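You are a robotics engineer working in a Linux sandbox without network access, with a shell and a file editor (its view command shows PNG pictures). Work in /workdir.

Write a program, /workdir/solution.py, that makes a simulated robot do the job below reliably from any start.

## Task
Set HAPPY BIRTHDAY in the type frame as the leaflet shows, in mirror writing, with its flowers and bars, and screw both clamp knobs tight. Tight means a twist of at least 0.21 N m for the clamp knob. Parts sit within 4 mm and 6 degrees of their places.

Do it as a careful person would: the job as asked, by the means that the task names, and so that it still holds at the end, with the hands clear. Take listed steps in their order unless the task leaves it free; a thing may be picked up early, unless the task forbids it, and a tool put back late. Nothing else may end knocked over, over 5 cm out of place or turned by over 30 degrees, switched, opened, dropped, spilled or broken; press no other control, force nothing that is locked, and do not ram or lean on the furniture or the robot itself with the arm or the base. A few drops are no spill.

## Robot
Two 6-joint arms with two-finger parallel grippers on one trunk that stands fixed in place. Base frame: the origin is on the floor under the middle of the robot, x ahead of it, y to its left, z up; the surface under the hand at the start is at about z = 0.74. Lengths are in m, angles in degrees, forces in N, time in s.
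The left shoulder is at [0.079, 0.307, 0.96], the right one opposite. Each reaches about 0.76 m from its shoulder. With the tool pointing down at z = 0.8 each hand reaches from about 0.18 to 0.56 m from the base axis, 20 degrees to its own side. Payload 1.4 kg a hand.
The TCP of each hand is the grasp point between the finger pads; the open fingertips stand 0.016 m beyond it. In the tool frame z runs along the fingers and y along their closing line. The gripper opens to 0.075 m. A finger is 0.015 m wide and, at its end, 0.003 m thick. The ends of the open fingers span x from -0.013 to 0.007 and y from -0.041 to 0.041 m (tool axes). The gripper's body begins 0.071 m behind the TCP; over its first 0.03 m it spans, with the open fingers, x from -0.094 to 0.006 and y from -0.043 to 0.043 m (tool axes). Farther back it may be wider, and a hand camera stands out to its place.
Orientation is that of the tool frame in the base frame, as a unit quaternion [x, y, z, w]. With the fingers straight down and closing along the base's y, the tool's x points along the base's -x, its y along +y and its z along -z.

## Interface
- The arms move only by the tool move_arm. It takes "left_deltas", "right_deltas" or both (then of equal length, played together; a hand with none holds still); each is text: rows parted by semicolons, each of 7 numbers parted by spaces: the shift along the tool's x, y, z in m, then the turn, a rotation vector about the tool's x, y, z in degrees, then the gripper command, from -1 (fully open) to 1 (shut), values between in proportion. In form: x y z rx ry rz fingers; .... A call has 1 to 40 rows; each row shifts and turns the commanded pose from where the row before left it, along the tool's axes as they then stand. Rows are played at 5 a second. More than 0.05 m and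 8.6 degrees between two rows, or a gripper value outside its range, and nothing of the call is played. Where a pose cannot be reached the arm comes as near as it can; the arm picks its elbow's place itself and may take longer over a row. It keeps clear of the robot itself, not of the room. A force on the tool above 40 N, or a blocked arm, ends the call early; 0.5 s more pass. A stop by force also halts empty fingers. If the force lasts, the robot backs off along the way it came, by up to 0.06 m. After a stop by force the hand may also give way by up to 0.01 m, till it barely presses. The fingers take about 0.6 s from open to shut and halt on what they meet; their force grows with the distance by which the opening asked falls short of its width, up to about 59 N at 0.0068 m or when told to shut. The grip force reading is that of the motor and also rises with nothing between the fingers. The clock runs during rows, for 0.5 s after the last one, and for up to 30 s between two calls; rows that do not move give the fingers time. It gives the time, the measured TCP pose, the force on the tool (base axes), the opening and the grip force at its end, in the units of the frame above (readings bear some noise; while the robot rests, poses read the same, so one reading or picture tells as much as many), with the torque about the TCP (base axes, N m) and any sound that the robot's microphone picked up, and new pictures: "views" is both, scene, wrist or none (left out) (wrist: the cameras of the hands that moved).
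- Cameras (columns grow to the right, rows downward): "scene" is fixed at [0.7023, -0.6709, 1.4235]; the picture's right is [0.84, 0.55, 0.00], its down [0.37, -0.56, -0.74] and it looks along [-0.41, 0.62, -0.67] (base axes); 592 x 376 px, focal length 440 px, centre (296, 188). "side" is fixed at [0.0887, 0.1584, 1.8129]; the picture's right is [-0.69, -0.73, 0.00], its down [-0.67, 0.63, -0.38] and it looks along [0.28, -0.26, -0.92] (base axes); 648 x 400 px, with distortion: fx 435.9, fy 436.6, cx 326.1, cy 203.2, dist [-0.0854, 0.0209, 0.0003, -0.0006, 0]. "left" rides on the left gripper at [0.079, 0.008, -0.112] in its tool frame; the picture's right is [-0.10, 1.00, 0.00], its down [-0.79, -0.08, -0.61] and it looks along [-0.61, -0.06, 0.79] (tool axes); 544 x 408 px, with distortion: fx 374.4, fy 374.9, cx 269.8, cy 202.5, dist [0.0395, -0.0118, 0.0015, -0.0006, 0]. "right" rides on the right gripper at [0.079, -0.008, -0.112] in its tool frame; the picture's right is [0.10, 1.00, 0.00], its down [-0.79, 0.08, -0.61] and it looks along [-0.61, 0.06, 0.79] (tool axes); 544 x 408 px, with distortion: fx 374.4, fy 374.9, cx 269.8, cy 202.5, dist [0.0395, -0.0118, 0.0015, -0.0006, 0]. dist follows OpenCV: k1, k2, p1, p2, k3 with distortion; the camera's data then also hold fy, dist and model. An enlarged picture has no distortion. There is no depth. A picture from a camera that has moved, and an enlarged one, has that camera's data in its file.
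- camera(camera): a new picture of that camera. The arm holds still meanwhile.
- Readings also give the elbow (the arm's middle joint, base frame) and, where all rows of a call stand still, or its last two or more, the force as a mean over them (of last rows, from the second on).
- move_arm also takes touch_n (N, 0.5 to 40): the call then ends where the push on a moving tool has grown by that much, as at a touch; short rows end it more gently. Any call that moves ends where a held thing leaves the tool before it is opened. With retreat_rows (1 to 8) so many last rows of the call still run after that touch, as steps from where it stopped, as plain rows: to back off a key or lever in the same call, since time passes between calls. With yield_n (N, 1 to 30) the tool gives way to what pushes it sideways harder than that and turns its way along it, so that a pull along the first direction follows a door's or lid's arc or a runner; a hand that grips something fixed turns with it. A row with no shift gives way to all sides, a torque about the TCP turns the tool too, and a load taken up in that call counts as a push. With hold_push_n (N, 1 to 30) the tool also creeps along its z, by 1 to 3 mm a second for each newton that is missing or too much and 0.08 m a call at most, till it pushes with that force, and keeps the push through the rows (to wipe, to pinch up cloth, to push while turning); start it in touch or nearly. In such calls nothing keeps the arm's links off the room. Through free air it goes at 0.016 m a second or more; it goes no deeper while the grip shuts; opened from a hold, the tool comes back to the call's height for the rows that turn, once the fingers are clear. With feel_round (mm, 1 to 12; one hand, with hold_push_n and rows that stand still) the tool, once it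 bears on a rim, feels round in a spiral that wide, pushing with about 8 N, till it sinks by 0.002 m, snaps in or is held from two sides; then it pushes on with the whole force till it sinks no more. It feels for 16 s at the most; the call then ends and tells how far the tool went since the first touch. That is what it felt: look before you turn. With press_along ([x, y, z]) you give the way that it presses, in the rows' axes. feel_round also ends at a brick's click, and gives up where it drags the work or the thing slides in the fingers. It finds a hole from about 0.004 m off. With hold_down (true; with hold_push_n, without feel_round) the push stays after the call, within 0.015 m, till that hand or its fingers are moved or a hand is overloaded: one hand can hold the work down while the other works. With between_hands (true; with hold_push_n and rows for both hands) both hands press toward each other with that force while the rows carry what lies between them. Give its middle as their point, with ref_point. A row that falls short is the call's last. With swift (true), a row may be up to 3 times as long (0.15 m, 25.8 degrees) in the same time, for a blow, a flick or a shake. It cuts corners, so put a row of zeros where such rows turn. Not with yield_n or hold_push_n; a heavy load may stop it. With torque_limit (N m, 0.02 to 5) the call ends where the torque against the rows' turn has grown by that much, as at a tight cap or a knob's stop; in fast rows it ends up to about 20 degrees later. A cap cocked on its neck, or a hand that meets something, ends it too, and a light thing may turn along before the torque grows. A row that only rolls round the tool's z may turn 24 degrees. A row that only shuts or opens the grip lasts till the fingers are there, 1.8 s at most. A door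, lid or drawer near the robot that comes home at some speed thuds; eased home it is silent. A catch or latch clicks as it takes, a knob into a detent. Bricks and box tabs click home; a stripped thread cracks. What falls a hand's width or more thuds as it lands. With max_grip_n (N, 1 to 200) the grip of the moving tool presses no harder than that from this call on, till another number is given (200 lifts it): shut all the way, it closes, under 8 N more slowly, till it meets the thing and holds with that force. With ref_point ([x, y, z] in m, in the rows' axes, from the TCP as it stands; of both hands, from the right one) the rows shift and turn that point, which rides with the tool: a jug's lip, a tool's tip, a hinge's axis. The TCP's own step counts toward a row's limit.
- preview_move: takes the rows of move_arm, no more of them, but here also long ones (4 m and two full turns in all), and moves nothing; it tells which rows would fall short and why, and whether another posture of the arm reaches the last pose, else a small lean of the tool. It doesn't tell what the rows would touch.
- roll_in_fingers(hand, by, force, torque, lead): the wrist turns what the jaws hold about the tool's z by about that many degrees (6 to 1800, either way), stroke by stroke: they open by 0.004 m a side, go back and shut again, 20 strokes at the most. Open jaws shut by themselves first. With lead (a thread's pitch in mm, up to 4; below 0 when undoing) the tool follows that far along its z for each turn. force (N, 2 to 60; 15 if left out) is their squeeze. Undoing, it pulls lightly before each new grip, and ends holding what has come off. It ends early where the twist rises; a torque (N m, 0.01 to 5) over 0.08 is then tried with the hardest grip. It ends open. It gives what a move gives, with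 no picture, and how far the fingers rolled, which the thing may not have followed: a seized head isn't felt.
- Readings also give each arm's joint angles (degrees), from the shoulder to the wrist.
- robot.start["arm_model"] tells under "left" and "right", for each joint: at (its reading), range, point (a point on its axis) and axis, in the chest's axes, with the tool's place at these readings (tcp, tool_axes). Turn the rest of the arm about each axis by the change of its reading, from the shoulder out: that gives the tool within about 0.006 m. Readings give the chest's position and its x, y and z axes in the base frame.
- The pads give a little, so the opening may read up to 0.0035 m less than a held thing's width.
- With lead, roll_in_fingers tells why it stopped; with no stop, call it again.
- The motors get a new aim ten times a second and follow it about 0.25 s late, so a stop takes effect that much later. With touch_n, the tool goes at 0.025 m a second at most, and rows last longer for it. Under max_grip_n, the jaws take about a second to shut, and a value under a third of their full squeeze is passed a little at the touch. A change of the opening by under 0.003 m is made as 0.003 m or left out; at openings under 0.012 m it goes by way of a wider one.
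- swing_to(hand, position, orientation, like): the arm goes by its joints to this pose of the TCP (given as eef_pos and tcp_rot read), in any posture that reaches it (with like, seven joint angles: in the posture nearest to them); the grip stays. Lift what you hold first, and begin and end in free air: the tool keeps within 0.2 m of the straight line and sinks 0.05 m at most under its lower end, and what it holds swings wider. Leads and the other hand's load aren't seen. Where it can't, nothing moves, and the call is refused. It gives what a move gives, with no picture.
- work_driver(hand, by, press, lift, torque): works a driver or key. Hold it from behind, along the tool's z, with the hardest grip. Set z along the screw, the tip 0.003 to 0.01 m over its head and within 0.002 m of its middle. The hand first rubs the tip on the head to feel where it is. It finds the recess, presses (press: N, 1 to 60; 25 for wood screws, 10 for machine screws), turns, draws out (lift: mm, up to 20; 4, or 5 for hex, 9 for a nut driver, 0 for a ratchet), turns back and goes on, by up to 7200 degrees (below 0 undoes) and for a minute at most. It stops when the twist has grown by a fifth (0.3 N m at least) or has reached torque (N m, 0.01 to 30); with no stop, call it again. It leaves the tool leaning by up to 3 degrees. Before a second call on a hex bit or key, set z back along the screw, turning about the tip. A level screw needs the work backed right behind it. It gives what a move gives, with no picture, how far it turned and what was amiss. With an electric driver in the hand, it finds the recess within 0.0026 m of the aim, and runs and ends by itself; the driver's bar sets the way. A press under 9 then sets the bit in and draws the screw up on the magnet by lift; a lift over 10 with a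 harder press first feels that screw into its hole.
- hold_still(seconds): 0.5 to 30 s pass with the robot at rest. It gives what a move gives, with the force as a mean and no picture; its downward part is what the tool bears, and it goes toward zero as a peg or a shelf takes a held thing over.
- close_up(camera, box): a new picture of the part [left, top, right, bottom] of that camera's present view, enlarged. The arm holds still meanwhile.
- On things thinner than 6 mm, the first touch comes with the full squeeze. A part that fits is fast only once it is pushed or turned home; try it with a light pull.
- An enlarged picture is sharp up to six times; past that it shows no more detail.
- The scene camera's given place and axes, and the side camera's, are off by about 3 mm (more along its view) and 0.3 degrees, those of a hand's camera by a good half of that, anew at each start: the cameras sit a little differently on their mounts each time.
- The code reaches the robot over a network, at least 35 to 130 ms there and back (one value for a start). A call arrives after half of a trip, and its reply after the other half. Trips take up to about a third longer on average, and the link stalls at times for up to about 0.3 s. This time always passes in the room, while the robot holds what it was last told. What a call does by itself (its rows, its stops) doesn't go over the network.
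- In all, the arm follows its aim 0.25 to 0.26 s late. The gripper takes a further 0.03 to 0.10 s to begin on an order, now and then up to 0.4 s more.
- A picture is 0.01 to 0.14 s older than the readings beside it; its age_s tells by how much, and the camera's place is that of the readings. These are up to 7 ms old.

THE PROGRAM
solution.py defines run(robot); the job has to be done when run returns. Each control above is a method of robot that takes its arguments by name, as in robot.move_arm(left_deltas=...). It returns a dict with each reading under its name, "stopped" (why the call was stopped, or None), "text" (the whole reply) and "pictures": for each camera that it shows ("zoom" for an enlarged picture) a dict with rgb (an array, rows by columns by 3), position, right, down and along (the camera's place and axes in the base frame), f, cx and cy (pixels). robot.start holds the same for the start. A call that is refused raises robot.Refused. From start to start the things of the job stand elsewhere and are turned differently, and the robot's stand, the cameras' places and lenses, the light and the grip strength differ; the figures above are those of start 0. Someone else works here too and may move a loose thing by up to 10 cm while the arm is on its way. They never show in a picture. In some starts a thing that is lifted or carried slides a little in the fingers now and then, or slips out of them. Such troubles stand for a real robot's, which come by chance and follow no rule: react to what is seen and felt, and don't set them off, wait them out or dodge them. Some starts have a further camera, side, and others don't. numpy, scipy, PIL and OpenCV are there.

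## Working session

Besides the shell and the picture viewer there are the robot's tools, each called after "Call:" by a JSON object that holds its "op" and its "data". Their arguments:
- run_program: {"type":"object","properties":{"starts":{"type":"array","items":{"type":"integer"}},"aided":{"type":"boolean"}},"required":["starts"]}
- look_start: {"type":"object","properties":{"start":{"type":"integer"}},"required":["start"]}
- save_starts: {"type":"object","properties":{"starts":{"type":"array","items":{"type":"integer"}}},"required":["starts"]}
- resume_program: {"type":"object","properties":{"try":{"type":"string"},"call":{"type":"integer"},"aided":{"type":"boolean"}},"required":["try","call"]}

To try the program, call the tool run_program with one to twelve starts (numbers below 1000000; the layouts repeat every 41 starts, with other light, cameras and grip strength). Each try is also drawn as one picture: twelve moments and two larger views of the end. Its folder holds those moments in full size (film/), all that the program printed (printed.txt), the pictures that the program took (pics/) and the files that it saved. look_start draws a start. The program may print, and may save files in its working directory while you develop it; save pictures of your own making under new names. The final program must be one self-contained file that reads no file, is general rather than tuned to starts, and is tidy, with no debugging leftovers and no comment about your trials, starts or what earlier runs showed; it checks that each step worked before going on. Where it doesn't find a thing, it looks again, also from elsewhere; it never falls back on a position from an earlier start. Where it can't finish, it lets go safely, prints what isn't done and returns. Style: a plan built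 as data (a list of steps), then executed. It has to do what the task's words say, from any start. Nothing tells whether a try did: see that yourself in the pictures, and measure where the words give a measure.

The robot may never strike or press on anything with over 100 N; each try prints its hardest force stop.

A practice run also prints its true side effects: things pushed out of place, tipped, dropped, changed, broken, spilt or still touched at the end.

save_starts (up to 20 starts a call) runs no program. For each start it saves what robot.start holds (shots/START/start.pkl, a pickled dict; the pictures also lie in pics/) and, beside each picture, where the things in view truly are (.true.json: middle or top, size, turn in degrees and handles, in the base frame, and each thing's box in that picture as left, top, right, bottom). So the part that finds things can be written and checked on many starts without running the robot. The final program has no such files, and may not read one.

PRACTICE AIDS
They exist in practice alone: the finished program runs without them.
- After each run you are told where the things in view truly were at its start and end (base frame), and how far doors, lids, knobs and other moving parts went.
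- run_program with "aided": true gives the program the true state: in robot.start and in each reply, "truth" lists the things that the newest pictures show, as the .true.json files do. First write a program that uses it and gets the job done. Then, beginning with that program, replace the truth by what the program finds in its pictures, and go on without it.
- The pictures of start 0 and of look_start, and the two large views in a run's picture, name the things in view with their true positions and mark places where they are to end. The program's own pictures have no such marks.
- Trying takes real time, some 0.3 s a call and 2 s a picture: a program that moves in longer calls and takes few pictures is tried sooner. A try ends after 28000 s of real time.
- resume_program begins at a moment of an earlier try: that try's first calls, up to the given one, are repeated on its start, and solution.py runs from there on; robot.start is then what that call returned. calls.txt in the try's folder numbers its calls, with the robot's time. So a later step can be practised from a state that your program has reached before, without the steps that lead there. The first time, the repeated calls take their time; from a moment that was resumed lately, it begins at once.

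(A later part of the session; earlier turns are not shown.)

```bash
cd /workdir; cat src/c_vision.py
```

```text
# ---------------------------------------------------------------- pictures

class View:
    """A picture without distortion. T is the camera's pose; free marks the pixels that show the room."""

    def __init__(self, picture, hand):
        self.hand, self.rgb, self.f = hand, picture['rgb'], picture['f']
        self.centre = np.array([picture['cx'], picture['cy']]) - 0.5
        self.size = self.rgb.shape[1::-1]
        self.free = np.ones(self.rgb.shape[:2], np.uint8)
        if picture.get('dist') is not None:
            square = np.array([[self.f, 0, self.centre[0]], [0, self.f, self.centre[1]], [0, 0, 1]])
            lens = square.copy()
            lens[1, 1] = picture['fy']
            maps = cv2.initUndistortRectifyMap(lens, np.array(picture['dist'], float), None, square, self.size, cv2.CV_32FC1)
            self.rgb = cv2.remap(self.rgb, *maps, cv2.INTER_CUBIC, borderMode=cv2.BORDER_REPLICATE)
            self.free = cv2.remap(self.free, *maps, cv2.INTER_NEAREST)
        self.T = self.colour = self.tone = None

    @property
    def eye(self):
        return self.T[:3, 3]

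    def balance(self, grey):
        """Express the colours in terms of the table's."""
        self.colour = cv2.GaussianBlur(self.rgb.astype(np.float32), (0, 0), 0.7) / np.float32(grey)
        self.tone = cv2.transform(self.colour, np.float32([[1, 0, -1], [1 / 3, 1 / 3, 1 / 3]]))

    def pixels(self, points):
        c = apply(inv(self.T), points)
        return self.centre + self.f * c[..., :2] / np.maximum(c[..., 2:], 1e-3)

    def on_plane(self, pixels, z):
        rays = np.c_[(pixels - self.centre) / self.f, np.ones(len(pixels))] @ self.T[:3, :3].T
        return self.eye + rays * ((z - self.eye[2]) / np.minimum(rays[:, 2], -1e-3))[:, None]

    @staticmethod
    def sample(image, pixels):
        maps = np.clip(pixels, -9, 3e4).astype(np.float32).reshape(len(pixels), -1, 2)
        return cv2.remap(image, maps, None, cv2.INTER_LINEAR).reshape(pixels.shape[:-1] + image.shape[2:])

    def shows(self, points):
        return self.sample(self.free, self.pixels(points)) > 0

    def detail(self, points):
        """Pixels to the millimetre on a level surface at these points, in the worse direction."""
        sight = self.eye - points
        return self.f * MM * sight[..., 2] / (sight ** 2).sum(-1)

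    def cover(self, corners):
        cv2.fillConvexPoly(self.free, cv2.convexHull(np.clip(self.pixels(corners), -1e4, 1e4).astype(np.int32)), 0)

    def from_above(self, z, step, least_detail):
        """The plane at height z as a map (rows along x): its points, their colours, and where it is seen."""
        coarse = grid(*[np.arange(a, b, 0.01) for a, b in WORK_AREA.T], [z])
        coarse = coarse[self.shows(coarse) & (self.detail(coarse) > least_detail)]
        if len(coarse) < 4:
            return None
        xs, ys = [np.arange(a - 0.02, b + 0.02, step) for a, b in zip(coarse.min(0)[:2], coarse.max(0))]
        points = grid(xs, ys, [z]).reshape(len(xs), len(ys), 3)
        pixels = self.pixels(points)
        blur = 0.4 * step / MM * np.median(self.detail(coarse))
        return points, self.sample(cv2.GaussianBlur(self.colour, (0, 0), blur), pixels), self.sample(self.free, pixels) > 0


@dataclass
class Fit:
    """A pose found from edges. For a small nudge d its cost is d.info.d - 2 pull.d.

    shown is the share of the edges that lay in view, and share that of these which were found.
    """
    T: np.ndarray
    info: np.ndarray
    pull: np.ndarray
    shown: float
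    share: float
    count: int


def seen_edges(view, shape, T, others):
    """The shape's edge points that the view shows (points, strides, outward directions, looks), and their share."""
    E, eye = shape.edges, apply(inv(T), view.eye)
    sight = unit(eye - E[:, :3])
    a, b = (sight * E[:, 6:9]).sum(1), (sight * E[:, 9:12]).sum(1)
    near = np.minimum(a, b)
    look = np.where(near <= 0, E[:, 12], np.where(near > 0.15, E[:, 13], NONE))
    keep = np.flatnonzero((np.maximum(a, b) > 0) & (look != NONE))
    keep = keep[~shape.solids.hide(E[keep, :3], eye, -0.2 * MM)]
    points = apply(T, E[keep, :3])
    shown = view.shows(points) & ~others.hide(points, view.eye, 1.5 * MM)
    keep = keep[shown]
    return E[keep, :3], E[keep, 3:6], E[keep, 6:9] + E[keep, 9:12], look[keep], shown.mean()


def edge_profiles(view, edges, T, reach):
    """Edge strength across each edge point, the edges' normals, and pixels moved for a nudge of T."""
    R = T[:3, :3]
    arms, strides, outward, look = edges[0] @ R.T, edges[1] @ R.T, edges[2] @ R.T, edges[3][:, None]
    points = arms + T[:3, 3]
    at = view.pixels(points)
    along = view.pixels(points + strides / 2) - view.pixels(points - strides / 2)
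    normal = unit(along[:, ::-1] * [1, -1] + 1e-9)
    normal *= np.where(((view.pixels(points + 1e-4 * outward) - at) * normal).sum(1) < 0, -1, 1)[:, None]
    lanes = at[:, None] + np.array([-.3, -.1, .1, .3])[:, None] * along[:, None]
    spots = lanes[:, :, None] + np.arange(-reach - 1, reach + 2)[:, None] * normal[:, None, None]
    tone, free = view.sample(view.tone, spots).mean(1), view.sample(view.free, spots).min(1)
    warm, light = np.moveaxis(tone[:, 2:] - tone[:, :-2], -1, 0)
    strength = np.where(look == WARM, -3 * warm, np.where(look == INK, light, np.hypot(light, 2 * warm)))
    strength = np.maximum(strength, 0) / np.maximum(tone[..., 1].mean(1, keepdims=True), 0.15) * free[:, 2:] * free[:, :-2]
    c = apply(inv(view.T), points)
    rate = (view.f / c[:, 2:] * np.c_[normal, -(normal * c[:, :2]).sum(1) / c[:, 2]]) @ view.T[:3, :3].T
    return strength, normal, np.c_[rate, np.cross(arms, rate)]


def nearest_peaks(strength, expected, width):
    reach = strength.shape[1] // 2
    a, b, c = strength[:, :-2], strength[:, 1:-1], strength[:, 2:]
    places = np.arange(1 - reach, reach) + 0.5 * (a - c) / np.minimum(a - 2 * b + c, -1e-6)
    trust = ((b >= c) & (b > a) & (a > 0) & (c > 0)) * b / (b + 0.12) * np.exp(-0.5 * ((places - expected[:, None]) / width) ** 2)
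    best = np.arange(len(strength)), trust.argmax(1)
    return np.where(trust[best] > 0, places[best], 0), trust[best]


def fit_edges(view, shape, T, doubt, play, others):
    """Slide a shape onto the picture's edges from T, whose covariance is doubt, seeking as far as play."""
    stiffness, moved = np.linalg.inv(doubt), np.zeros(6)
    first = int(np.clip(2 + play * view.f / np.linalg.norm(apply(T, shape.middle) - view.eye), 5, 24))
    for reach, widths in ((first, (first / 4 + 1, 3, 2)), (6, (2, 1.5)), (4, (1.5, 1.2))):
        edges = seen_edges(view, shape, T, others)
        if len(edges[0]) < 12:
            return None
        strength, normal, J = edge_profiles(view, edges, T, reach)
        expected = np.zeros(len(J))
        if not moved.any():
            slides = grid(*[np.arange(1 - reach, reach)] * 2)
            slides = slides[np.hypot(*slides.T) < reach]
            hits = (strength / (strength + 0.12))[np.arange(len(J)), np.rint(slides @ normal.T).astype(int) + reach]
            expected = normal @ slides[(hits.mean(1) - 0.05 * (slides ** 2).sum(1) / reach ** 2).argmax()]
        for width in widths:
            found, trust = nearest_peaks(strength, expected, width)
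            info = J.T @ (J * trust[:, None]) / 2
            d = np.linalg.solve(info + stiffness, J.T @ (trust * found) / 2 - stiffness @ moved)
            expected = J @ d
        T, moved = nudge(T, d), moved + d
    good = (trust > 0.2) & (abs(found - expected) < 1.2)
    share = min(part.mean() for part in (good, good[edges[3] == INK], good[edges[3] != INK]) if len(part) >= 12)
    return Fit(T, info, J.T @ (trust * (found - expected)) / 2, edges[4], share, good.sum())


# ---------------------------------------------------------------- finding things in a picture

CELL, PATCH, TURNS = 1.25 * MM, 32, 36


def glyph_templates():
    """For each letter and turn: the ink's pattern and the block's top, as flat pictures."""
    patterns, tops = [], []
    for kind, k in itertools.product(WIDTH, range(TURNS)):
        R, pair = rot(2 * np.pi * k / TURNS * Z)[:2, :2], []
        for loops in (glyph(kind), [rectangle(WIDTH[kind], DEPTH)]):
            fine = np.zeros((4 * PATCH, 4 * PATCH), np.float32)
            cv2.fillPoly(fine, [np.rint((p @ R.T)[:, ::-1] / CELL * 4 + 2 * PATCH - 0.5).astype(np.int32) for p in loops], 1)
            pair.append(cv2.GaussianBlur(cv2.resize(fine, (PATCH, PATCH), interpolation=cv2.INTER_AREA), (0, 0), 0.5).ravel())
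        ink, top = pair
        pattern = top * ((ink * top).sum() / top.sum() - ink)
        patterns.append(pattern / np.sqrt((pattern ** 2 / np.maximum(top, 1e-6)).sum()))
        tops.append(top)
    return np.array(patterns).T, np.array(tops).T


PATTERNS, TOPS = glyph_templates()


def summits(image, level, apart):
    best = cv2.dilate(image, np.ones((apart, apart), np.uint8))
    cells = np.argwhere((image == best) & (image > level))
    return cells[np.argsort(-image[tuple(cells.T)])][:40]


def tints(colour):
    """Brightness, and how much of the colour is redness and yellowness."""
    red, green, blue = np.moveaxis(colour, -1, 0)
    light = (red + green + blue) / 3
    return light, (red - green) / (light + 0.1), (green - blue) / (light + 0.1)


def find_small_things(view, wanted):
    """Guesses at blocks and knobs: for each spot, a list of (score, kind, pose), best first."""
    above = view.from_above(TABLE + WOOD + 1.5 * MM, CELL, 0.45)
    if above is None:
        return []
    points, colour, seen = above
    light, red, yellow = tints(colour)
    ink = cv2.GaussianBlur(np.clip(np.minimum(red - yellow, red), 0, 0.25) * seen * (light < 1.1), (0, 0), 5)
    brass = cv2.GaussianBlur(np.clip(yellow - 0.3, 0, 0.3) * seen, (0, 0), 6)
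    guesses = []
    for cell in summits(brass, 0.12, 21):
        x, y, _ = view.on_plane(view.pixels(points[tuple(cell)][None]), TABLE + 0.6 * KNOB_TOP)[0]
        if wanted(points[tuple(cell)]):
            guesses.append([(0.75, 'knob', flat(x, y, 0))])
    slack = 5
    padded = np.pad(np.log(colour[..., 1] + 0.1), PATCH // 2 + slack, 'edge')
    for i, j in summits(ink, 0.03, 13):
        if not wanted(points[i, j]):
            continue
        window = padded[i:i + PATCH + 2 * slack, j:j + PATCH + 2 * slack]
        patches = np.lib.stride_tricks.sliding_window_view(window, (PATCH, PATCH)).reshape(-1, PATCH ** 2)
        scatter = patches ** 2 @ TOPS - (patches @ TOPS) ** 2 / TOPS.sum(0)
        scores = (patches @ PATTERNS / np.sqrt(scatter + 0.01 * TOPS.sum(0))).T.reshape(len(WIDTH), TURNS, 2 * slack + 1, -1)
        options = []
        for kind, table in zip(WIDTH, scores):
            k, a, b = np.unravel_index(table.argmax(), table.shape)
            x, y = points[i, j, :2] + (np.array([a, b]) - slack - 0.5) * CELL
            options.append((table.max(), kind, flat(x, y, 2 * np.pi * k / TURNS)))
        guesses.append(sorted(options, key=lambda option: -option[0]))
    return sorted(guesses, key=lambda options: -options[0][0])


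def find_rectangles(view, z, outlines, turns, warm, wanted):
    """Poses at which rectangles of these sizes about one centre best match the edges at height z."""
    step = 2 * MM
    above = view.from_above(TABLE + z, step, 0.4)
    if above is None:
        return []
    points, colour, seen = above
    light, red, yellow = tints(colour)
    image = 2 * red if warm else np.log(light + 0.1)
    seen = cv2.erode((seen & wanted(points.reshape(-1, 3)).reshape(seen.shape)).astype(np.uint8), np.ones((3, 3)))
    slopes = [cv2.Sobel(image, -1, 1 - axis, axis, scale=0.25) * seen for axis in (1, 0)]
    n, peaks = int(np.hypot(*image.shape)), []
    for yaw in turns:
        R = rot(yaw * Z)[:2, :2]
        origin = np.array(image.shape) / 2 - R @ [n / 2, n / 2]
        warp = np.c_[R[::-1, ::-1], origin[::-1]]
        score = 0
        for axis in (0, 1):
            across = cv2.warpAffine(slopes[0] * np.float32(R[0, axis]) + slopes[1] * np.float32(R[1, axis]), warp, (n, n),
                                    flags=cv2.INTER_LINEAR | cv2.WARP_INVERSE_MAP)
            across = cv2.blur(across, (7, 1) if axis == 0 else (1, 7))
            for size, sign in itertools.product(outlines, (-1, 1)):
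                edge = np.maximum(sign * across, 0) if warm else abs(across)
                span = round(size[1 - axis] / step) | 1
                side = cv2.blur(edge / (edge + 0.1), (span, 1) if axis == 0 else (1, span))
                score = score + np.roll(np.sqrt(size[1 - axis] * (side + 1e-3)), sign * round(size[axis] / 2 / step), axis)
        for cell in summits(score.astype(np.float32), 0.6 * score.max(), 25)[:6]:
            peaks.append((score[tuple(cell)], flat(*(points[0, 0, :2] + (R @ cell + origin) * step), yaw)))
    kept = []
    for _, T in sorted(peaks, key=lambda peak: -peak[0]):
        if len(kept) < 8 and all(np.linalg.norm(T[:3, 3] - K[:3, 3]) > 0.02 for K in kept):
            kept.append(T)
    return kept


def find_leaflet(view, frame):
    """The match and pose of the leaflet's foot, sought behind the frame by its pattern of drawings."""
    spots = grid(np.arange(8, 420, 14), np.arange(36, 297, 14))
    shade = np.zeros(len(spots))
    panels = [(18 + 100 * c, 52 + 88 * r, 102 + 100 * c, 114 + 88 * r, 0.5) for r, c in itertools.product(range(3), range(4))][:9]
    for left, top, right, bottom, dark in panels + [(15, 44, 104, 107, 1), (132, 212, 237, 288, 1), (290, 218, 373, 286, 1)]:
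        shade[((spots > (left, top)) & (spots < (right, bottom))).all(1)] = dark
    up = LEAFLET[1] - spots[:, 1] * MM
    sheet = np.c_[up * np.sin(LEAFLET_LEAN), LEAFLET[0] / 2 - spots[:, 0] * MM, 0.006 + up * np.cos(LEAFLET_LEAN)]
    light = cv2.GaussianBlur(view.tone[..., 1], (0, 0), 5 * MM * view.f / np.linalg.norm(view.eye - frame[:3, 3]))
    best = (0.0, flat(frame[0, 3] + 0.22, frame[1, 3], 0))
    for scale in (1, 0.25):
        centre = best[1]
        slides = grid(np.arange(-8, 9) * 0.01 * scale, np.arange(-12, 13) * 0.012 * scale, [0])
        for yaw in np.arange(-6, 7) * 2.5 * DEG * scale:
            T = nudge(centre, np.r_[0, 0, 0, yaw * Z])
            pixels = view.pixels(apply(T, sheet) + slides[:, None])
            seen = view.sample(view.free, pixels).astype(np.float32)
            a, b = [seen * (v - ((seen * v).sum(1) / (seen.sum(1) + 1))[:, None]) for v in (view.sample(light, pixels), -shade)]
            match = (a * b).sum(1) / np.sqrt((a * a).sum(1) * (b * b).sum(1) + 1e-6) * seen.mean(1) ** 0.3
            if match.max() > best[0]:
                best = (match.max(), shift(slides[match.argmax()]) @ T)
    return best
```

```bash
cd /workdir; cat src/d_world.py
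```

```text
# ---------------------------------------------------------------- what is where

MOUNT, ZERO, FLEX, LASH, LENS, LOCAL = range(6)
ARM_DOUBT = np.array([spread(3, 1), np.array([1.5, 1.5, 2, 2.5, 2.5, 3]) * DEG, np.array([0, .06, .06, .3, .3, .3]) * DEG,
                      np.full(6, 0.05 * DEG), spread(1.7, 0.2), np.full(6, 0.08 * DEG)])
PLAY = np.array([0.17, 0.05, 0.04, 0.09, 0.1, 0.07]) * DEG
LYING_FLAT = np.r_[20 * MM, 20 * MM, 0.15 * MM, 0.15 * DEG, 0.15 * DEG, 30 * DEG]
STOCK = {'bar': 2, 'clamp': 1, 'knob': 2, **{kind: '**HAPPYBIRTHDAYSEN'.count(kind) for kind in WIDTH}}
LEAST_SHARE = {'frame': 0.45, 'clamp': 0.55, 'bar': 0.65, 'knob': 0.5, **dict.fromkeys(WIDTH, 0.6)}
GATE = 35


@dataclass(eq=False)
class Thing:
    kind: str
    T: np.ndarray
    merit: float = 0.0
    missed: int = 0
    placed: bool = False

    @property
    def sure(self):
        return self.placed or (self.merit > LEAST_SHARE[self.kind] + 0.08 and not self.missed)

    @property
    def shape(self):
        return SHAPES[self.kind]

    @property
    def middle(self):
        return apply(self.T, self.shape.middle)

    @property
    def solids(self):
        return self.shape.solids.at(self.T)


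def likenesses(kind, T, near):
    """Of the poses in which a thing at T looks the same, the one most like near."""
    if kind == 'knob':
        return T @ turn(heading(inv(T) @ near) * Z)
    return T @ turn(np.pi * Z) if kind in TWO_WAYS and T[:3, 0] @ near[:3, 0] < 0 else T


def convincing(kind, fit, least_shown):
    return fit is not None and fit.share > LEAST_SHARE[kind] and fit.shown > least_shown and fit.count >= 15


class World:
    """A Kalman filter over the poses of the things and the errors of the arms and their cameras."""

    def __init__(self):
        self.cov, self.slots, self.errors = np.zeros((0, 0)), {}, {}
        self.things, self.frame, self.easel, self.grey, self.joints = [], None, Solids([]), {}, {}
        self.found_at, self.load = [], dict.fromkeys(SIDE, 0.0)
        for hand in SIDE:
            self.errors[hand] = np.zeros((6, 6))
            self.errors[hand][LASH] = PLAY
            self.renew(hand, ARM_DOUBT.ravel())

    def renew(self, key, doubt):
        """Forget how sure the filter was about key."""
        if key not in self.slots:
            self.slots[key] = len(self.cov) + np.arange(len(doubt))
            self.cov = np.pad(self.cov, (0, len(doubt)))
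        i = self.slots[key]
        self.cov[i], self.cov[:, i] = 0, 0
        self.cov[i, i] = doubt ** 2

    def add(self, thing, doubt=LYING_FLAT):
        if thing not in self.things:
            self.things.append(thing)
        self.renew(thing, doubt)
        return thing

    def remove(self, thing):
        self.things.remove(thing)
        gone = self.slots.pop(thing)
        self.cov = np.delete(np.delete(self.cov, gone, 0), gone, 1)
        self.slots = {key: i - 6 * (i[0] > gone[0]) for key, i in self.slots.items()}

    def loosen(self, thing, mm, degrees):
        i = self.slots[thing][[0, 1, 5]]
        self.cov[i, i] += np.array([mm * MM, mm * MM, degrees * DEG]) ** 2

    def loose(self, kind):
        return [thing for thing in self.things if thing.kind == kind and not thing.placed]

    def lacking(self):
        return [kind for kind, n in STOCK.items() if sum(thing.kind == kind and thing.sure for thing in self.things) < n]

    def solids(self, without=(), near=None, within=0.0):
        return Solids.join([self.easel] + [thing.solids for thing in self.things if thing not in without and (
            near is None or np.linalg.norm(thing.T[:2, 3] - near[:2]) < within + thing.shape.radius)])

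    def floor(self, p):
        inside = self.frame is not None and (abs(apply(inv(self.frame.T), p)[:2]) < INSIDE).all()
        return TABLE + BED * inside

    # The arms as they truly stand.

    def note_joints(self, hand, q, lash):
        if hand in self.joints:
            moved = abs(q - self.joints[hand][0])
            keep = np.exp(-moved.max() / (15 * DEG)) * np.where(moved > 0.15 * DEG, 0.85, 0.99)
            i = self.slots[hand].reshape(6, 6)[LOCAL]
            self.errors[hand][LOCAL] *= keep
            self.cov[i] *= keep[:, None]
            self.cov[:, i] *= keep
            self.cov[i, i] += ARM_DOUBT[LOCAL] ** 2 * (1 - keep ** 2)
        self.joints[hand] = q, lash

    def mount(self, hand):
        return nudge(shift(shoulder(hand)), self.errors[hand][MOUNT]) @ shift(-shoulder(hand))

    def bends(self, hand, q, lash):
        e = self.errors[hand]
        return e[ZERO] + e[FLEX] * weight_torques(hand, q, self.load[hand]) - e[LASH] * lash + e[LOCAL]

    def angles(self, hand):
        q, lash = self.joints[hand]
        return q + self.bends(hand, q, lash)

    def tool(self, hand):
        return self.mount(hand) @ fk(hand, self.angles(hand))

    def angles_for(self, hand, T):
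        return ik(hand, inv(self.mount(hand)) @ T)

    def strain(self, hand, T):
        q, gap = self.angles_for(hand, T), stand_gap(T)
        cost = strain(q - self.errors[hand][ZERO]) + (np.maximum(0, 0.025 - gap) / 0.008) ** 2
        return np.where((q[..., 2] > BEND + 12 * DEG) & (gap > 0), cost, np.inf)

    def lens(self, hand):
        return nudge(HAND_CAMERA[hand], self.errors[hand][LENS])

    def aim(self, view):
        """Give the view its camera's pose; return how that pose depends on the filter's state."""
        hand = view.hand
        tool, (q, lash) = self.tool(hand), self.joints[hand]
        view.T = tool @ self.lens(hand)
        J = carry(view.eye - tool[:3, 3]) @ jacobian(hand, self.angles(hand))
        return np.hstack([carry(view.eye - shoulder(hand)), J, J * weight_torques(hand, q, self.load[hand]), -J * lash,
                          np.kron(np.eye(2), tool[:3, :3]), J])

    # Learning from pictures.

    def relation(self, view, thing):
        """State indices, their effect on the pose in which the view sees the thing, and that pose's covariance."""
        J = self.aim(view)
        J = np.hstack([np.eye(6), -carry(thing.T[:3, 3] - view.eye) @ J])
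        i = np.r_[self.slots[thing], self.slots[view.hand]]
        return i, J, J @ self.cov[np.ix_(i, i)] @ J.T

    def absorb(self, view, thing, fit):
        """Take a fit in, unless it disagrees with what is known."""
        i, J, S = self.relation(view, thing)
        sight, rough = thing.middle - view.eye, {'knob': 3, 'clamp': 2}.get(thing.kind, 1)
        noise = np.diag(spread(0.15 * rough, 0.15 * rough * MM / thing.shape.radius / DEG) ** 2)
        noise[:3, :3] += np.outer(sight, sight) * (0.15 * rough * MM / thing.shape.radius) ** 2
        r = offset(thing.T, likenesses(thing.kind, fit.T, thing.T))
        r = r + np.linalg.solve(fit.info + np.diag(spread(100, 60) ** -2), fit.pull)
        gain = np.linalg.solve(np.eye(6) + fit.info @ (S + noise), fit.info)
        if r @ gain @ r > GATE:
            return False
        cross = self.cov[:, i] @ J.T
        step = cross @ gain @ r
        self.cov -= cross @ ((gain + gain.T) / 2) @ cross.T
        for key, slot in self.slots.items():
            if isinstance(key, Thing):
                key.T = nudge(key.T, step[slot])
            else:
                self.errors[key] += step[slot].reshape(self.errors[key].shape)
        self.aim(view)
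        thing.missed = 0
        thing.merit = max(thing.merit, fit.share * fit.shown * min(1, 0.4 + 0.6 * view.detail(thing.middle)))
        return True

    def prepare(self, view):
        """Place the view's camera and balance its colours on the bare table."""
        self.aim(view)
        pixels = grid(*[np.linspace(4, n - 5, 40) for n in view.size])
        points = view.on_plane(pixels, TABLE)
        bare = ((points[:, :2] > (0.28, -0.5)) & (points[:, :2] < (0.7, 0.5))).all(1) & (view.sample(view.free, pixels) > 0)
        bare[bare] = ~self.solids().hide(points[bare], view.eye, 5 * MM)
        if bare.sum() > 60 or view.hand not in self.grey:
            self.grey[view.hand] = np.median(view.sample(view.rgb, pixels[bare] if bare.any() else pixels), 0) + 1.0
        view.balance(self.grey[view.hand])

    def around(self, T, kind, without):
        return self.solids(without, T[:3, 3], SHAPES[kind].radius + 0.06)

    def track(self, view, thing, most_play):
        """Fit a known thing near where it is expected; return whether it was there."""
        if view.detail(thing.middle) < 0.4 or view.shows(apply(thing.T, thing.shape.edges[:, :3])).sum() < 30:
            return False
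        S = self.relation(view, thing)[2]
        play = 2.5 * np.sqrt(S.diagonal()[:3].max() + S[5, 5] * thing.shape.radius ** 2)
        if play > most_play:
            return False
        fit = fit_edges(view, thing.shape, thing.T, 2 * S + np.diag(spread(0.4, 0.3 * MM / thing.shape.radius / DEG) ** 2), play,
                        self.around(thing.T, thing.kind, [thing]))
        least_shown = (0.25 if play < 5 * MM else 0.5) * (0.4 if thing.shape.radius > 0.05 else 1)
        return convincing(thing.kind, fit, least_shown) and self.absorb(view, thing, fit)

    def fit_guess(self, view, kind, T, aimed, rivals):
        """Fit a guess that was made for the table's height, with the camera thought to be at aimed."""
        top = SHAPES[kind].corners[:, 2].max()
        T = view.T @ inv(aimed) @ T
        pixel = view.pixels(apply(T, top * Z)[None])
        floor = self.floor(view.on_plane(pixel, TABLE + BED + top)[0])
        T = flat(*view.on_plane(pixel, floor + top)[0, :2], heading(T), floor)
        play = 4 * MM if kind in WIDTH else 9 * MM
        probe = self.add(Thing(kind, T), np.r_[play / 2, play / 2, LYING_FLAT[2:5], 4 * DEG])
        S = self.relation(view, probe)[2]
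        self.remove(probe)
        return fit_edges(view, SHAPES[kind], T, S + np.diag(spread(0.5, 0.5) ** 2), play, self.around(T, kind, rivals))

    def take_guess(self, view, options, aimed, seen, only_known):
        """Fit the best of these (score, kind, pose) guesses at one spot, and match it with a known thing or add it."""
        spot = (view.T @ inv(aimed) @ options[0][2])[:3, 3]
        rivals = [t for t in self.things if t is not self.frame and np.linalg.norm(t.T[:2, 3] - spot[:2]) < 0.018]
        if any(t in seen for t in rivals):
            return
        fits = [(score, kind, self.fit_guess(view, kind, T, aimed, rivals)) for score, kind, T in options[:3]
                if score > max(0.66, options[0][0] - 0.1)]
        fits = [(score + fit.share, kind, fit) for score, kind, fit in fits if convincing(kind, fit, 0.85 if kind in WIDTH else 0.7)]
        if not fits:
            return
        _, kind, fit = max(fits, key=lambda entry: entry[0])
        spot = fit.T[:3, 3]
        known = [t for t in self.things if t.kind == kind and t not in seen and np.linalg.norm(t.T[:3, 3] - spot) < 0.08]
        thing = next((t for t in sorted(known, key=lambda t: np.linalg.norm(t.T[:3, 3] - spot)) if self.absorb(view, t, fit)), None)
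        if thing is None:
            if only_known or any(t.placed or (t.kind != kind and t.merit > fit.share and not t.missed) for t in rivals):
                return
            thing = self.add(Thing(kind, flat(*spot[:2], heading(fit.T), self.floor(spot))))
            if not self.absorb(view, thing, fit):
                return self.remove(thing)
            for rival in rivals:
                self.remove(rival)
        seen.add(thing)

    def find_bars(self, view, kind, seen):
        size, aimed = BAR if kind == 'bar' else CLAMP, view.T

        def wanted(points):
            return ~self.easel.hide(points, view.eye, 0.01) & (self.frame.solids.gap(points - 0.01 * Z) > 0.002)

        for T in find_rectangles(view, 0.7 * size[2], [size[:2]], np.arange(0, 180, 3) * DEG, kind == 'bar', wanted):
            top = apply(T, grid(np.linspace(-0.07, 0.07, 15), [-0.003, 0.003], [0.7 * size[2]]))
            shown = top[view.shows(top) & ~self.easel.hide(top, view.eye, 0.01)]
            if len(shown) < 20 or Solids.join(t.solids for t in self.things if t in seen or t.placed).gap(top).min() < 0:
                continue
            _, red, yellow = tints(view.sample(view.colour, view.pixels(shown)))
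            if np.mean(red > 0.2 if kind == 'bar' else (red < 0.2) & (yellow < 0.25)) > 0.8:
                self.take_guess(view, [(0.7, kind, T)], aimed, seen, False)

    def find_frame(self, view):
        outlines, fits = [2 * INSIDE, 2 * (INSIDE + RAIL)], []
        for T in find_rectangles(view, RAIL_TOP, outlines, np.arange(-15, 16, 2.5) * DEG, False, lambda p: abs(p[:, 1]) < 0.4)[:3]:
            fit = fit_edges(view, SHAPES['frame'], T, np.diag(spread(6, 2) ** 2), 8 * MM, Solids([]))
            if fit is not None and fit.share > 0.6 and fit.shown > 0.5:
                fits.append(fit)
        if fits:
            fit = max(fits, key=lambda f: f.count)
            self.frame = self.add(Thing('frame', flat(*fit.T[:2, 3], heading(fit.T)), placed=True))
            self.absorb(view, self.frame, fit)

    def observe(self, view):
        """Learn from a prepared view; return the things that it showed."""
        seen = set()

        def track_all(most_play):
            for thing in sorted(self.things, key=lambda t: (t is not self.frame, -view.detail(t.middle))):
                if thing not in seen and self.track(view, thing, most_play):
                    seen.add(thing)

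        def wanted(point):
            known = Solids.join(t.solids for t in self.things if t in seen or t.placed)
            return not self.easel.hide(point[None], view.eye, 0.015)[0] and known.gap(point[None] - 0.008 * Z)[0] > 0.002

        track_all(10 * MM)
        for only_known in (True, False, False)[len(seen) > 1:]:
            aimed = view.T
            for options in find_small_things(view, wanted):
                self.take_guess(view, options, aimed, seen, only_known)
            track_all(25 * MM)
            if not only_known and np.linalg.norm(offset(aimed, view.T)[3:]) < DEG:
                break
        if self.frame is None:
            self.find_frame(view)
        else:
            self.weed(view, seen)
        return seen

    def weed(self, view, seen):
        """Note the things that are not where they were, seek the long ones anew, and forget what is not there."""
        for thing in [t for t in self.things if t not in seen and not t.placed]:
            top = apply(thing.T, thing.shape.corners[thing.shape.corners[:, 2] > 0.01] * [1.1, 1.1, 1])
            clear = view.shows(top) & ~self.around(thing.T, thing.kind, [thing]).hide(top, view.eye, 0)
            thing.missed += bool(seen) and clear.mean() > 0.8 and view.detail(thing.middle) > 0.9
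        for kind in ('bar', 'clamp'):
            if kind in self.lacking():
                self.find_bars(view, kind, seen)
        for thing in [t for t in self.things if t.missed > 1 or (not t.sure and t.kind not in self.lacking())]:
            self.remove(thing)
```

```bash
cd /workdir; cat src/e_arm.py
```

```text
# ---------------------------------------------------------------- moving an arm

FULL_OPENING = 0.075
CRUISE = TABLE + 0.046
WEIGHT = {'bar': 0.3, 'knob': 0.5, 'clamp': 1.5}
# A joint that moves one way stays behind its aim by  way * (a + b |torque|) + c own weight's torque + d + e load's torque.
FRICTION = np.array([[.27, 0, 0, 0, 0], [.4, .1, -.03, 0, -.7], [.45, .06, 0, 0, -.7]] + [[.58, .13, 0, 0, -5]] * 3) * DEG
FRICTION_DOUBT = np.array([[.1, 0, 0, .03, 0], [.2, .04, .06, .1, .4], [.2, .05, .06, .1, .4]] + [[.2, .1, .15, .08, 3]] * 3) * DEG
SCATTER = np.array([0.12, 0.25, 0.28, 0.14, 0.14, 0.14]) * DEG
JOINT_SETS = np.array(list(itertools.product((False, True), repeat=6)))


class Trouble(Exception):
    """A step did not go as it should."""


class Dropped(Trouble):
    """The held thing is no longer between the fingers."""


def eased(n):
    """n rising shares of a way, slow at both ends."""
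    pace = np.minimum(1, np.minimum(np.arange(n) + 1, n - np.arange(n) - 0.4) / 2.5)
    return np.cumsum(pace) / pace.sum()


class Arm:
    """One arm. Poses given to it are true poses; it makes up for the joints' errors, play and friction."""

    def __init__(self, robot, world, hand):
        self.robot, self.world, self.hand = robot, world, hand
        self.friction = FRICTION.copy()
        self.friction_cov = np.array([np.diag(d ** 2) for d in FRICTION_DOUBT])
        self.opening, self.view = FULL_OPENING, None
        self.held, self.grasp, self.held_width = None, None, None
        self.q, self.lash = None, np.zeros(6)
        self.read(robot.start)
        self.command = fk(hand, self.q)

    @property
    def tool(self):
        return self.world.tool(self.hand)

    def read(self, reply):
        q = np.array(reply[self.hand + '_joint angles'])[[0, 1, 3, 4, 5, 6]] * DEG
        J = jacobian(self.hand, q)[:3]
        miss = reply[self.hand + '_eef_pos'] - fk(self.hand, q)[:3, 3]
        q = q + J.T @ np.linalg.solve(J @ J.T + 0.02 * np.eye(3), miss)
        if self.q is not None:
            self.lash = np.clip(self.lash + (q - self.q) / PLAY, -1, 1)
        self.q, self.width, self.reply = q, reply[self.hand + '_grip_width'], reply
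        self.world.note_joints(self.hand, q, self.lash)

    def drag_terms(self, q, way):
        own, whole = [weight_torques(self.hand, q, load) for load in (0, self.world.load[self.hand])]
        return np.c_[way, way * abs(whole), own, np.ones(6), whole - own]

    def learn_friction(self, way):
        behind = ik(self.hand, self.command) - self.q
        for j, terms in enumerate(self.drag_terms(self.q, way)):
            self.friction_cov[j, 3, 3] += (0.15 * SCATTER[j]) ** 2
            miss, gain = behind[j] - terms @ self.friction[j], self.friction_cov[j] @ terms
            if way[j]:
                doubt = terms @ gain + SCATTER[j] ** 2 + miss ** 2 / 4
                self.friction[j] += gain * miss / doubt
                self.friction_cov[j] -= np.outer(gain, gain) / doubt

    def send(self, poses, rest=0, **options):
        """Play commanded poses as rows, then rest rows."""
        rows, fingers, before = [], 1 - 2 * self.opening / FULL_OPENING, self.command
        for T in poses:
            step = inv(before) @ T
            spin = rotvec(step[:3, :3])
            n = int(max(np.linalg.norm(step[:3, 3]) / 0.048, np.linalg.norm(spin) / (8.4 * DEG))) + 1
            rows += [[*(step[:3, 3] @ rot(spin * k / n) / n), *(spin / n / DEG), fingers] for k in range(n)]
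            before = T
        rows += [[0, 0, 0, 0, 0, 0, fingers]] * rest
        for k in range(0, len(rows), 40):
            text = ';'.join(' '.join(f'{v:.7f}' for v in row) for row in rows[k:k + 40])
            self.read(self.robot.move_arm(**{self.hand + '_deltas': text}, **options))
            if self.reply['stopped']:
                return self.after_stop()
        self.command = before

    def after_stop(self):
        reason = self.reply['stopped']
        self.command = fk(self.hand, self.q)
        self.command_known = False
        raise (Dropped if self.held and self.width < self.held_width - 4 * MM else Trouble)(f'the {self.hand} arm stopped: {reason}')

    def swing(self, q):
        """Go by the joints to these readings; afterwards the commanded pose is known exactly."""
        T = fk(self.hand, q)
        self.robot.swing_to(hand=self.hand, position=T[:3, 3].tolist(), orientation=Rotation.from_matrix(T[:3, :3]).as_quat().tolist(),
                            like=(np.insert(q, 2, 0) / DEG).tolist())
        self.command, self.command_known = T, True
        self.send([], rest=2)

    def follow(self, path, rest=2, touching=False):
        """Lead the true joint angles through path, aiming ahead of each joint by its friction."""
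        before, q, way, ways, aims = self.world.angles(self.hand), self.q, np.zeros(6), [], []
        start, roam = self.q, abs(np.array(path) - before).max(0)
        for angles in path:
            way = np.where((abs(angles - before) > 0.004 * DEG) & (roam > 0.06 * DEG), np.sign(angles - before), way)
            lash = np.where(way == 0, self.lash, way)
            q = angles - self.world.bends(self.hand, q + angles - before, lash)
            if not aims:
                aims.append(start + (self.drag_terms(start, 0.8 * way) * self.friction).sum(1))
            aims.append(q + (self.drag_terms(q, way) * self.friction).sum(1))
            ways.append(way)
            before = angles
        lowest = np.maximum(LOW + DEG, [-9, -9, BEND + 8 * DEG, -9, -9, -9])
        self.send([fk(self.hand, np.clip(aim, lowest, HIGH - DEG)) for aim in aims], rest)
        last = np.vstack([start, *path])[-4:]
        sure = (way * (self.q - start) > 0.3 * DEG) & (np.array(ways[-3:]) == way).all(0)
        self.lash = np.where(abs(last[-1] - last[0]) > 0.5 * DEG, way, self.lash) if len(path) > 3 else self.lash
        self.world.joints[self.hand] = self.q, self.lash
        if not touching:
            self.learn_friction(way * sure)

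    def glide(self, *goals, pace=10 * MM, **options):
        """Move the tool along straight lines through these poses."""
        T, path = self.tool, []
        for goal in goals:
            d = offset(T, goal)
            n = int(max(np.linalg.norm(d[:3]) / pace, np.linalg.norm(d[3:]) / (0.35 * DEG * pace / MM))) + 2
            path += [self.world.angles_for(self.hand, nudge(T, d * share)) for share in eased(n)]
            T = goal
        self.follow(path, **options)

    def settle(self, goal, tolerance, point=np.zeros(3), tries=4, **options):
        """Trim the pose until the tool's point is within tolerance (a nudge) of where goal has it.

        Each joint that is moved brings its own scatter, so only the most useful ones are.
        """
        for attempt in range(tries + 1):
            T, angles = self.tool, self.world.angles(self.hand)
            miss = offset(T @ shift(point), goal @ shift(point)) / tolerance
            J = carry(T[:3, :3] @ point) @ jacobian(self.hand, angles) / tolerance[:, None]
            choices = []
            for used in JOINT_SETS:
                A = J * used
                step = np.linalg.solve(A.T @ A + np.eye(6) / (8 * DEG) ** 2, A.T @ miss)
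                choices.append((((miss - A @ step) ** 2).sum() + 0.5 * ((A * SCATTER) ** 2).sum(), step))
            step = min(choices, key=lambda choice: choice[0])[1]
            if abs(miss).max() < 1 or attempt == tries or not step.any():
                return abs(miss).max()
            self.follow([angles + step * share for share in ((0.6, 1) if abs(step).max() > DEG else (1,))], rest=1, **options)

    def bulk(self):
        """Points on the hand and on what it holds, in the tool's frame."""
        points = hand_points(self.opening, self.width)
        return np.vstack([points, apply(self.grasp, self.held.shape.corners)]) if self.held else points

    def route(self, q0, q1):
        """Joint angles from q0 to q1 that pass just over the things on the table; None if something is in the way."""
        mount, points = self.world.mount(self.hand), self.bulk()

        def gap(T):
            return min(self.world.easel.gap(apply(T, points)).min(), stand_gap(T))

        poses = [mount @ fk(self.hand, q) for q in np.linspace(q0, q1, 9)]
        length = max(max(np.linalg.norm(d[:3]) / 0.045, np.linalg.norm(d[3:]) / (8 * DEG)) for d in map(offset, poses, poses[1:]))
        low, high = [apply(T, points)[:, 2].min() for T in (poses[0], poses[-1])]
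        margin = min(0.012, gap(poses[0]) - 0.004, gap(poses[-1]) - 0.004)
        path = []
        for share in eased(int(8 * length) + 4):
            q = q0 + (q1 - q0) * share
            T = mount @ fk(self.hand, q)
            lift = low + (high - low) * share - apply(T, points)[:, 2].min()
            lifted = shift(lift * Z) @ T
            if lift > 0 or np.isfinite(self.world.strain(self.hand, lifted)):
                q = self.world.angles_for(self.hand, lifted)
            if gap(mount @ fk(self.hand, q)) < margin:
                return None
            path.append(q)
        return path

    def rise(self):
        """Lift the hand straight up till it is above everything on the table."""
        lack = CRUISE - apply(self.tool, self.bulk())[:, 2].min()
        if lack > 6 * MM:
            self.glide(shift(lack * Z) @ self.tool, rest=1)
        if not self.command_known:
            self.swing(self.q)

    def travel(self, goal):
        """Go through free air to a pose above the things."""
        self.rise()
        q0, q1 = self.world.angles(self.hand), self.world.angles_for(self.hand, goal)
        path = self.route(q0, q1)
        for radius, height in ((0.36, 0.86), (0.32, 1.0)):
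            if path is None:
                azimuth = -SIDE[self.hand] * np.clip((q0[0] + q1[0]) / 2, -40 * DEG, 50 * DEG)
                via = ik(self.hand, downward(shoulder(self.hand) * [1, 1, 0] + rot(azimuth * Z) @ [radius, 0, height], azimuth))
                via[5] = (q0[5] + q1[5]) / 2
                legs = [self.route(q0, via), self.route(via, q1)]
                path = None if None in legs else legs[0] + legs[1]
        if path is None:
            raise Trouble(f'no free way for the {self.hand} arm')
        self.follow(path)

    def home(self):
        s = SIDE[self.hand]
        return downward([0.21, 0.45 * s, 0.98], 45 * DEG * s)

    @property
    def parked(self):
        return np.linalg.norm(offset(self.tool, self.home())[:3]) < 0.04

    def park(self):
        if not self.parked:
            self.travel(self.home())

    def above(self, T):
        """T, raised till the hand and its load are over everything on the table."""
        return shift(max(0, CRUISE - apply(T, self.bulk())[:, 2].min()) * Z) @ T

    def blind_view(self):
        """What the camera could see past the shut fingers, for planning a look."""
        view = View(self.robot.start['pictures'][self.hand], self.hand)
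        view.T = HAND_CAMERA[self.hand]
        view.cover(np.vstack([FINGER, FINGER * [1, -1, 1]]))
        view.cover(prism(rectangle(0.096, 0.14, (-0.042, 0)), -0.09, -0.056))
        return view

    def take(self, thing, grasp):
        self.held, self.grasp, self.held_width = thing, grasp, self.width
        self.world.load[self.hand] = WEIGHT.get(thing.kind, 0.1)

    def release(self):
        self.held, self.world.load[self.hand] = None, 0.0

    def lose_command(self, reply):
        """After a call that steered the arm by itself, the commanded pose is known only roughly."""
        self.read(reply)
        self.command, self.command_known = fk(self.hand, self.q), False

    def fingers(self, opening):
        self.opening = float(np.clip(opening, 0, FULL_OPENING))
        self.send([], rest=1)
```

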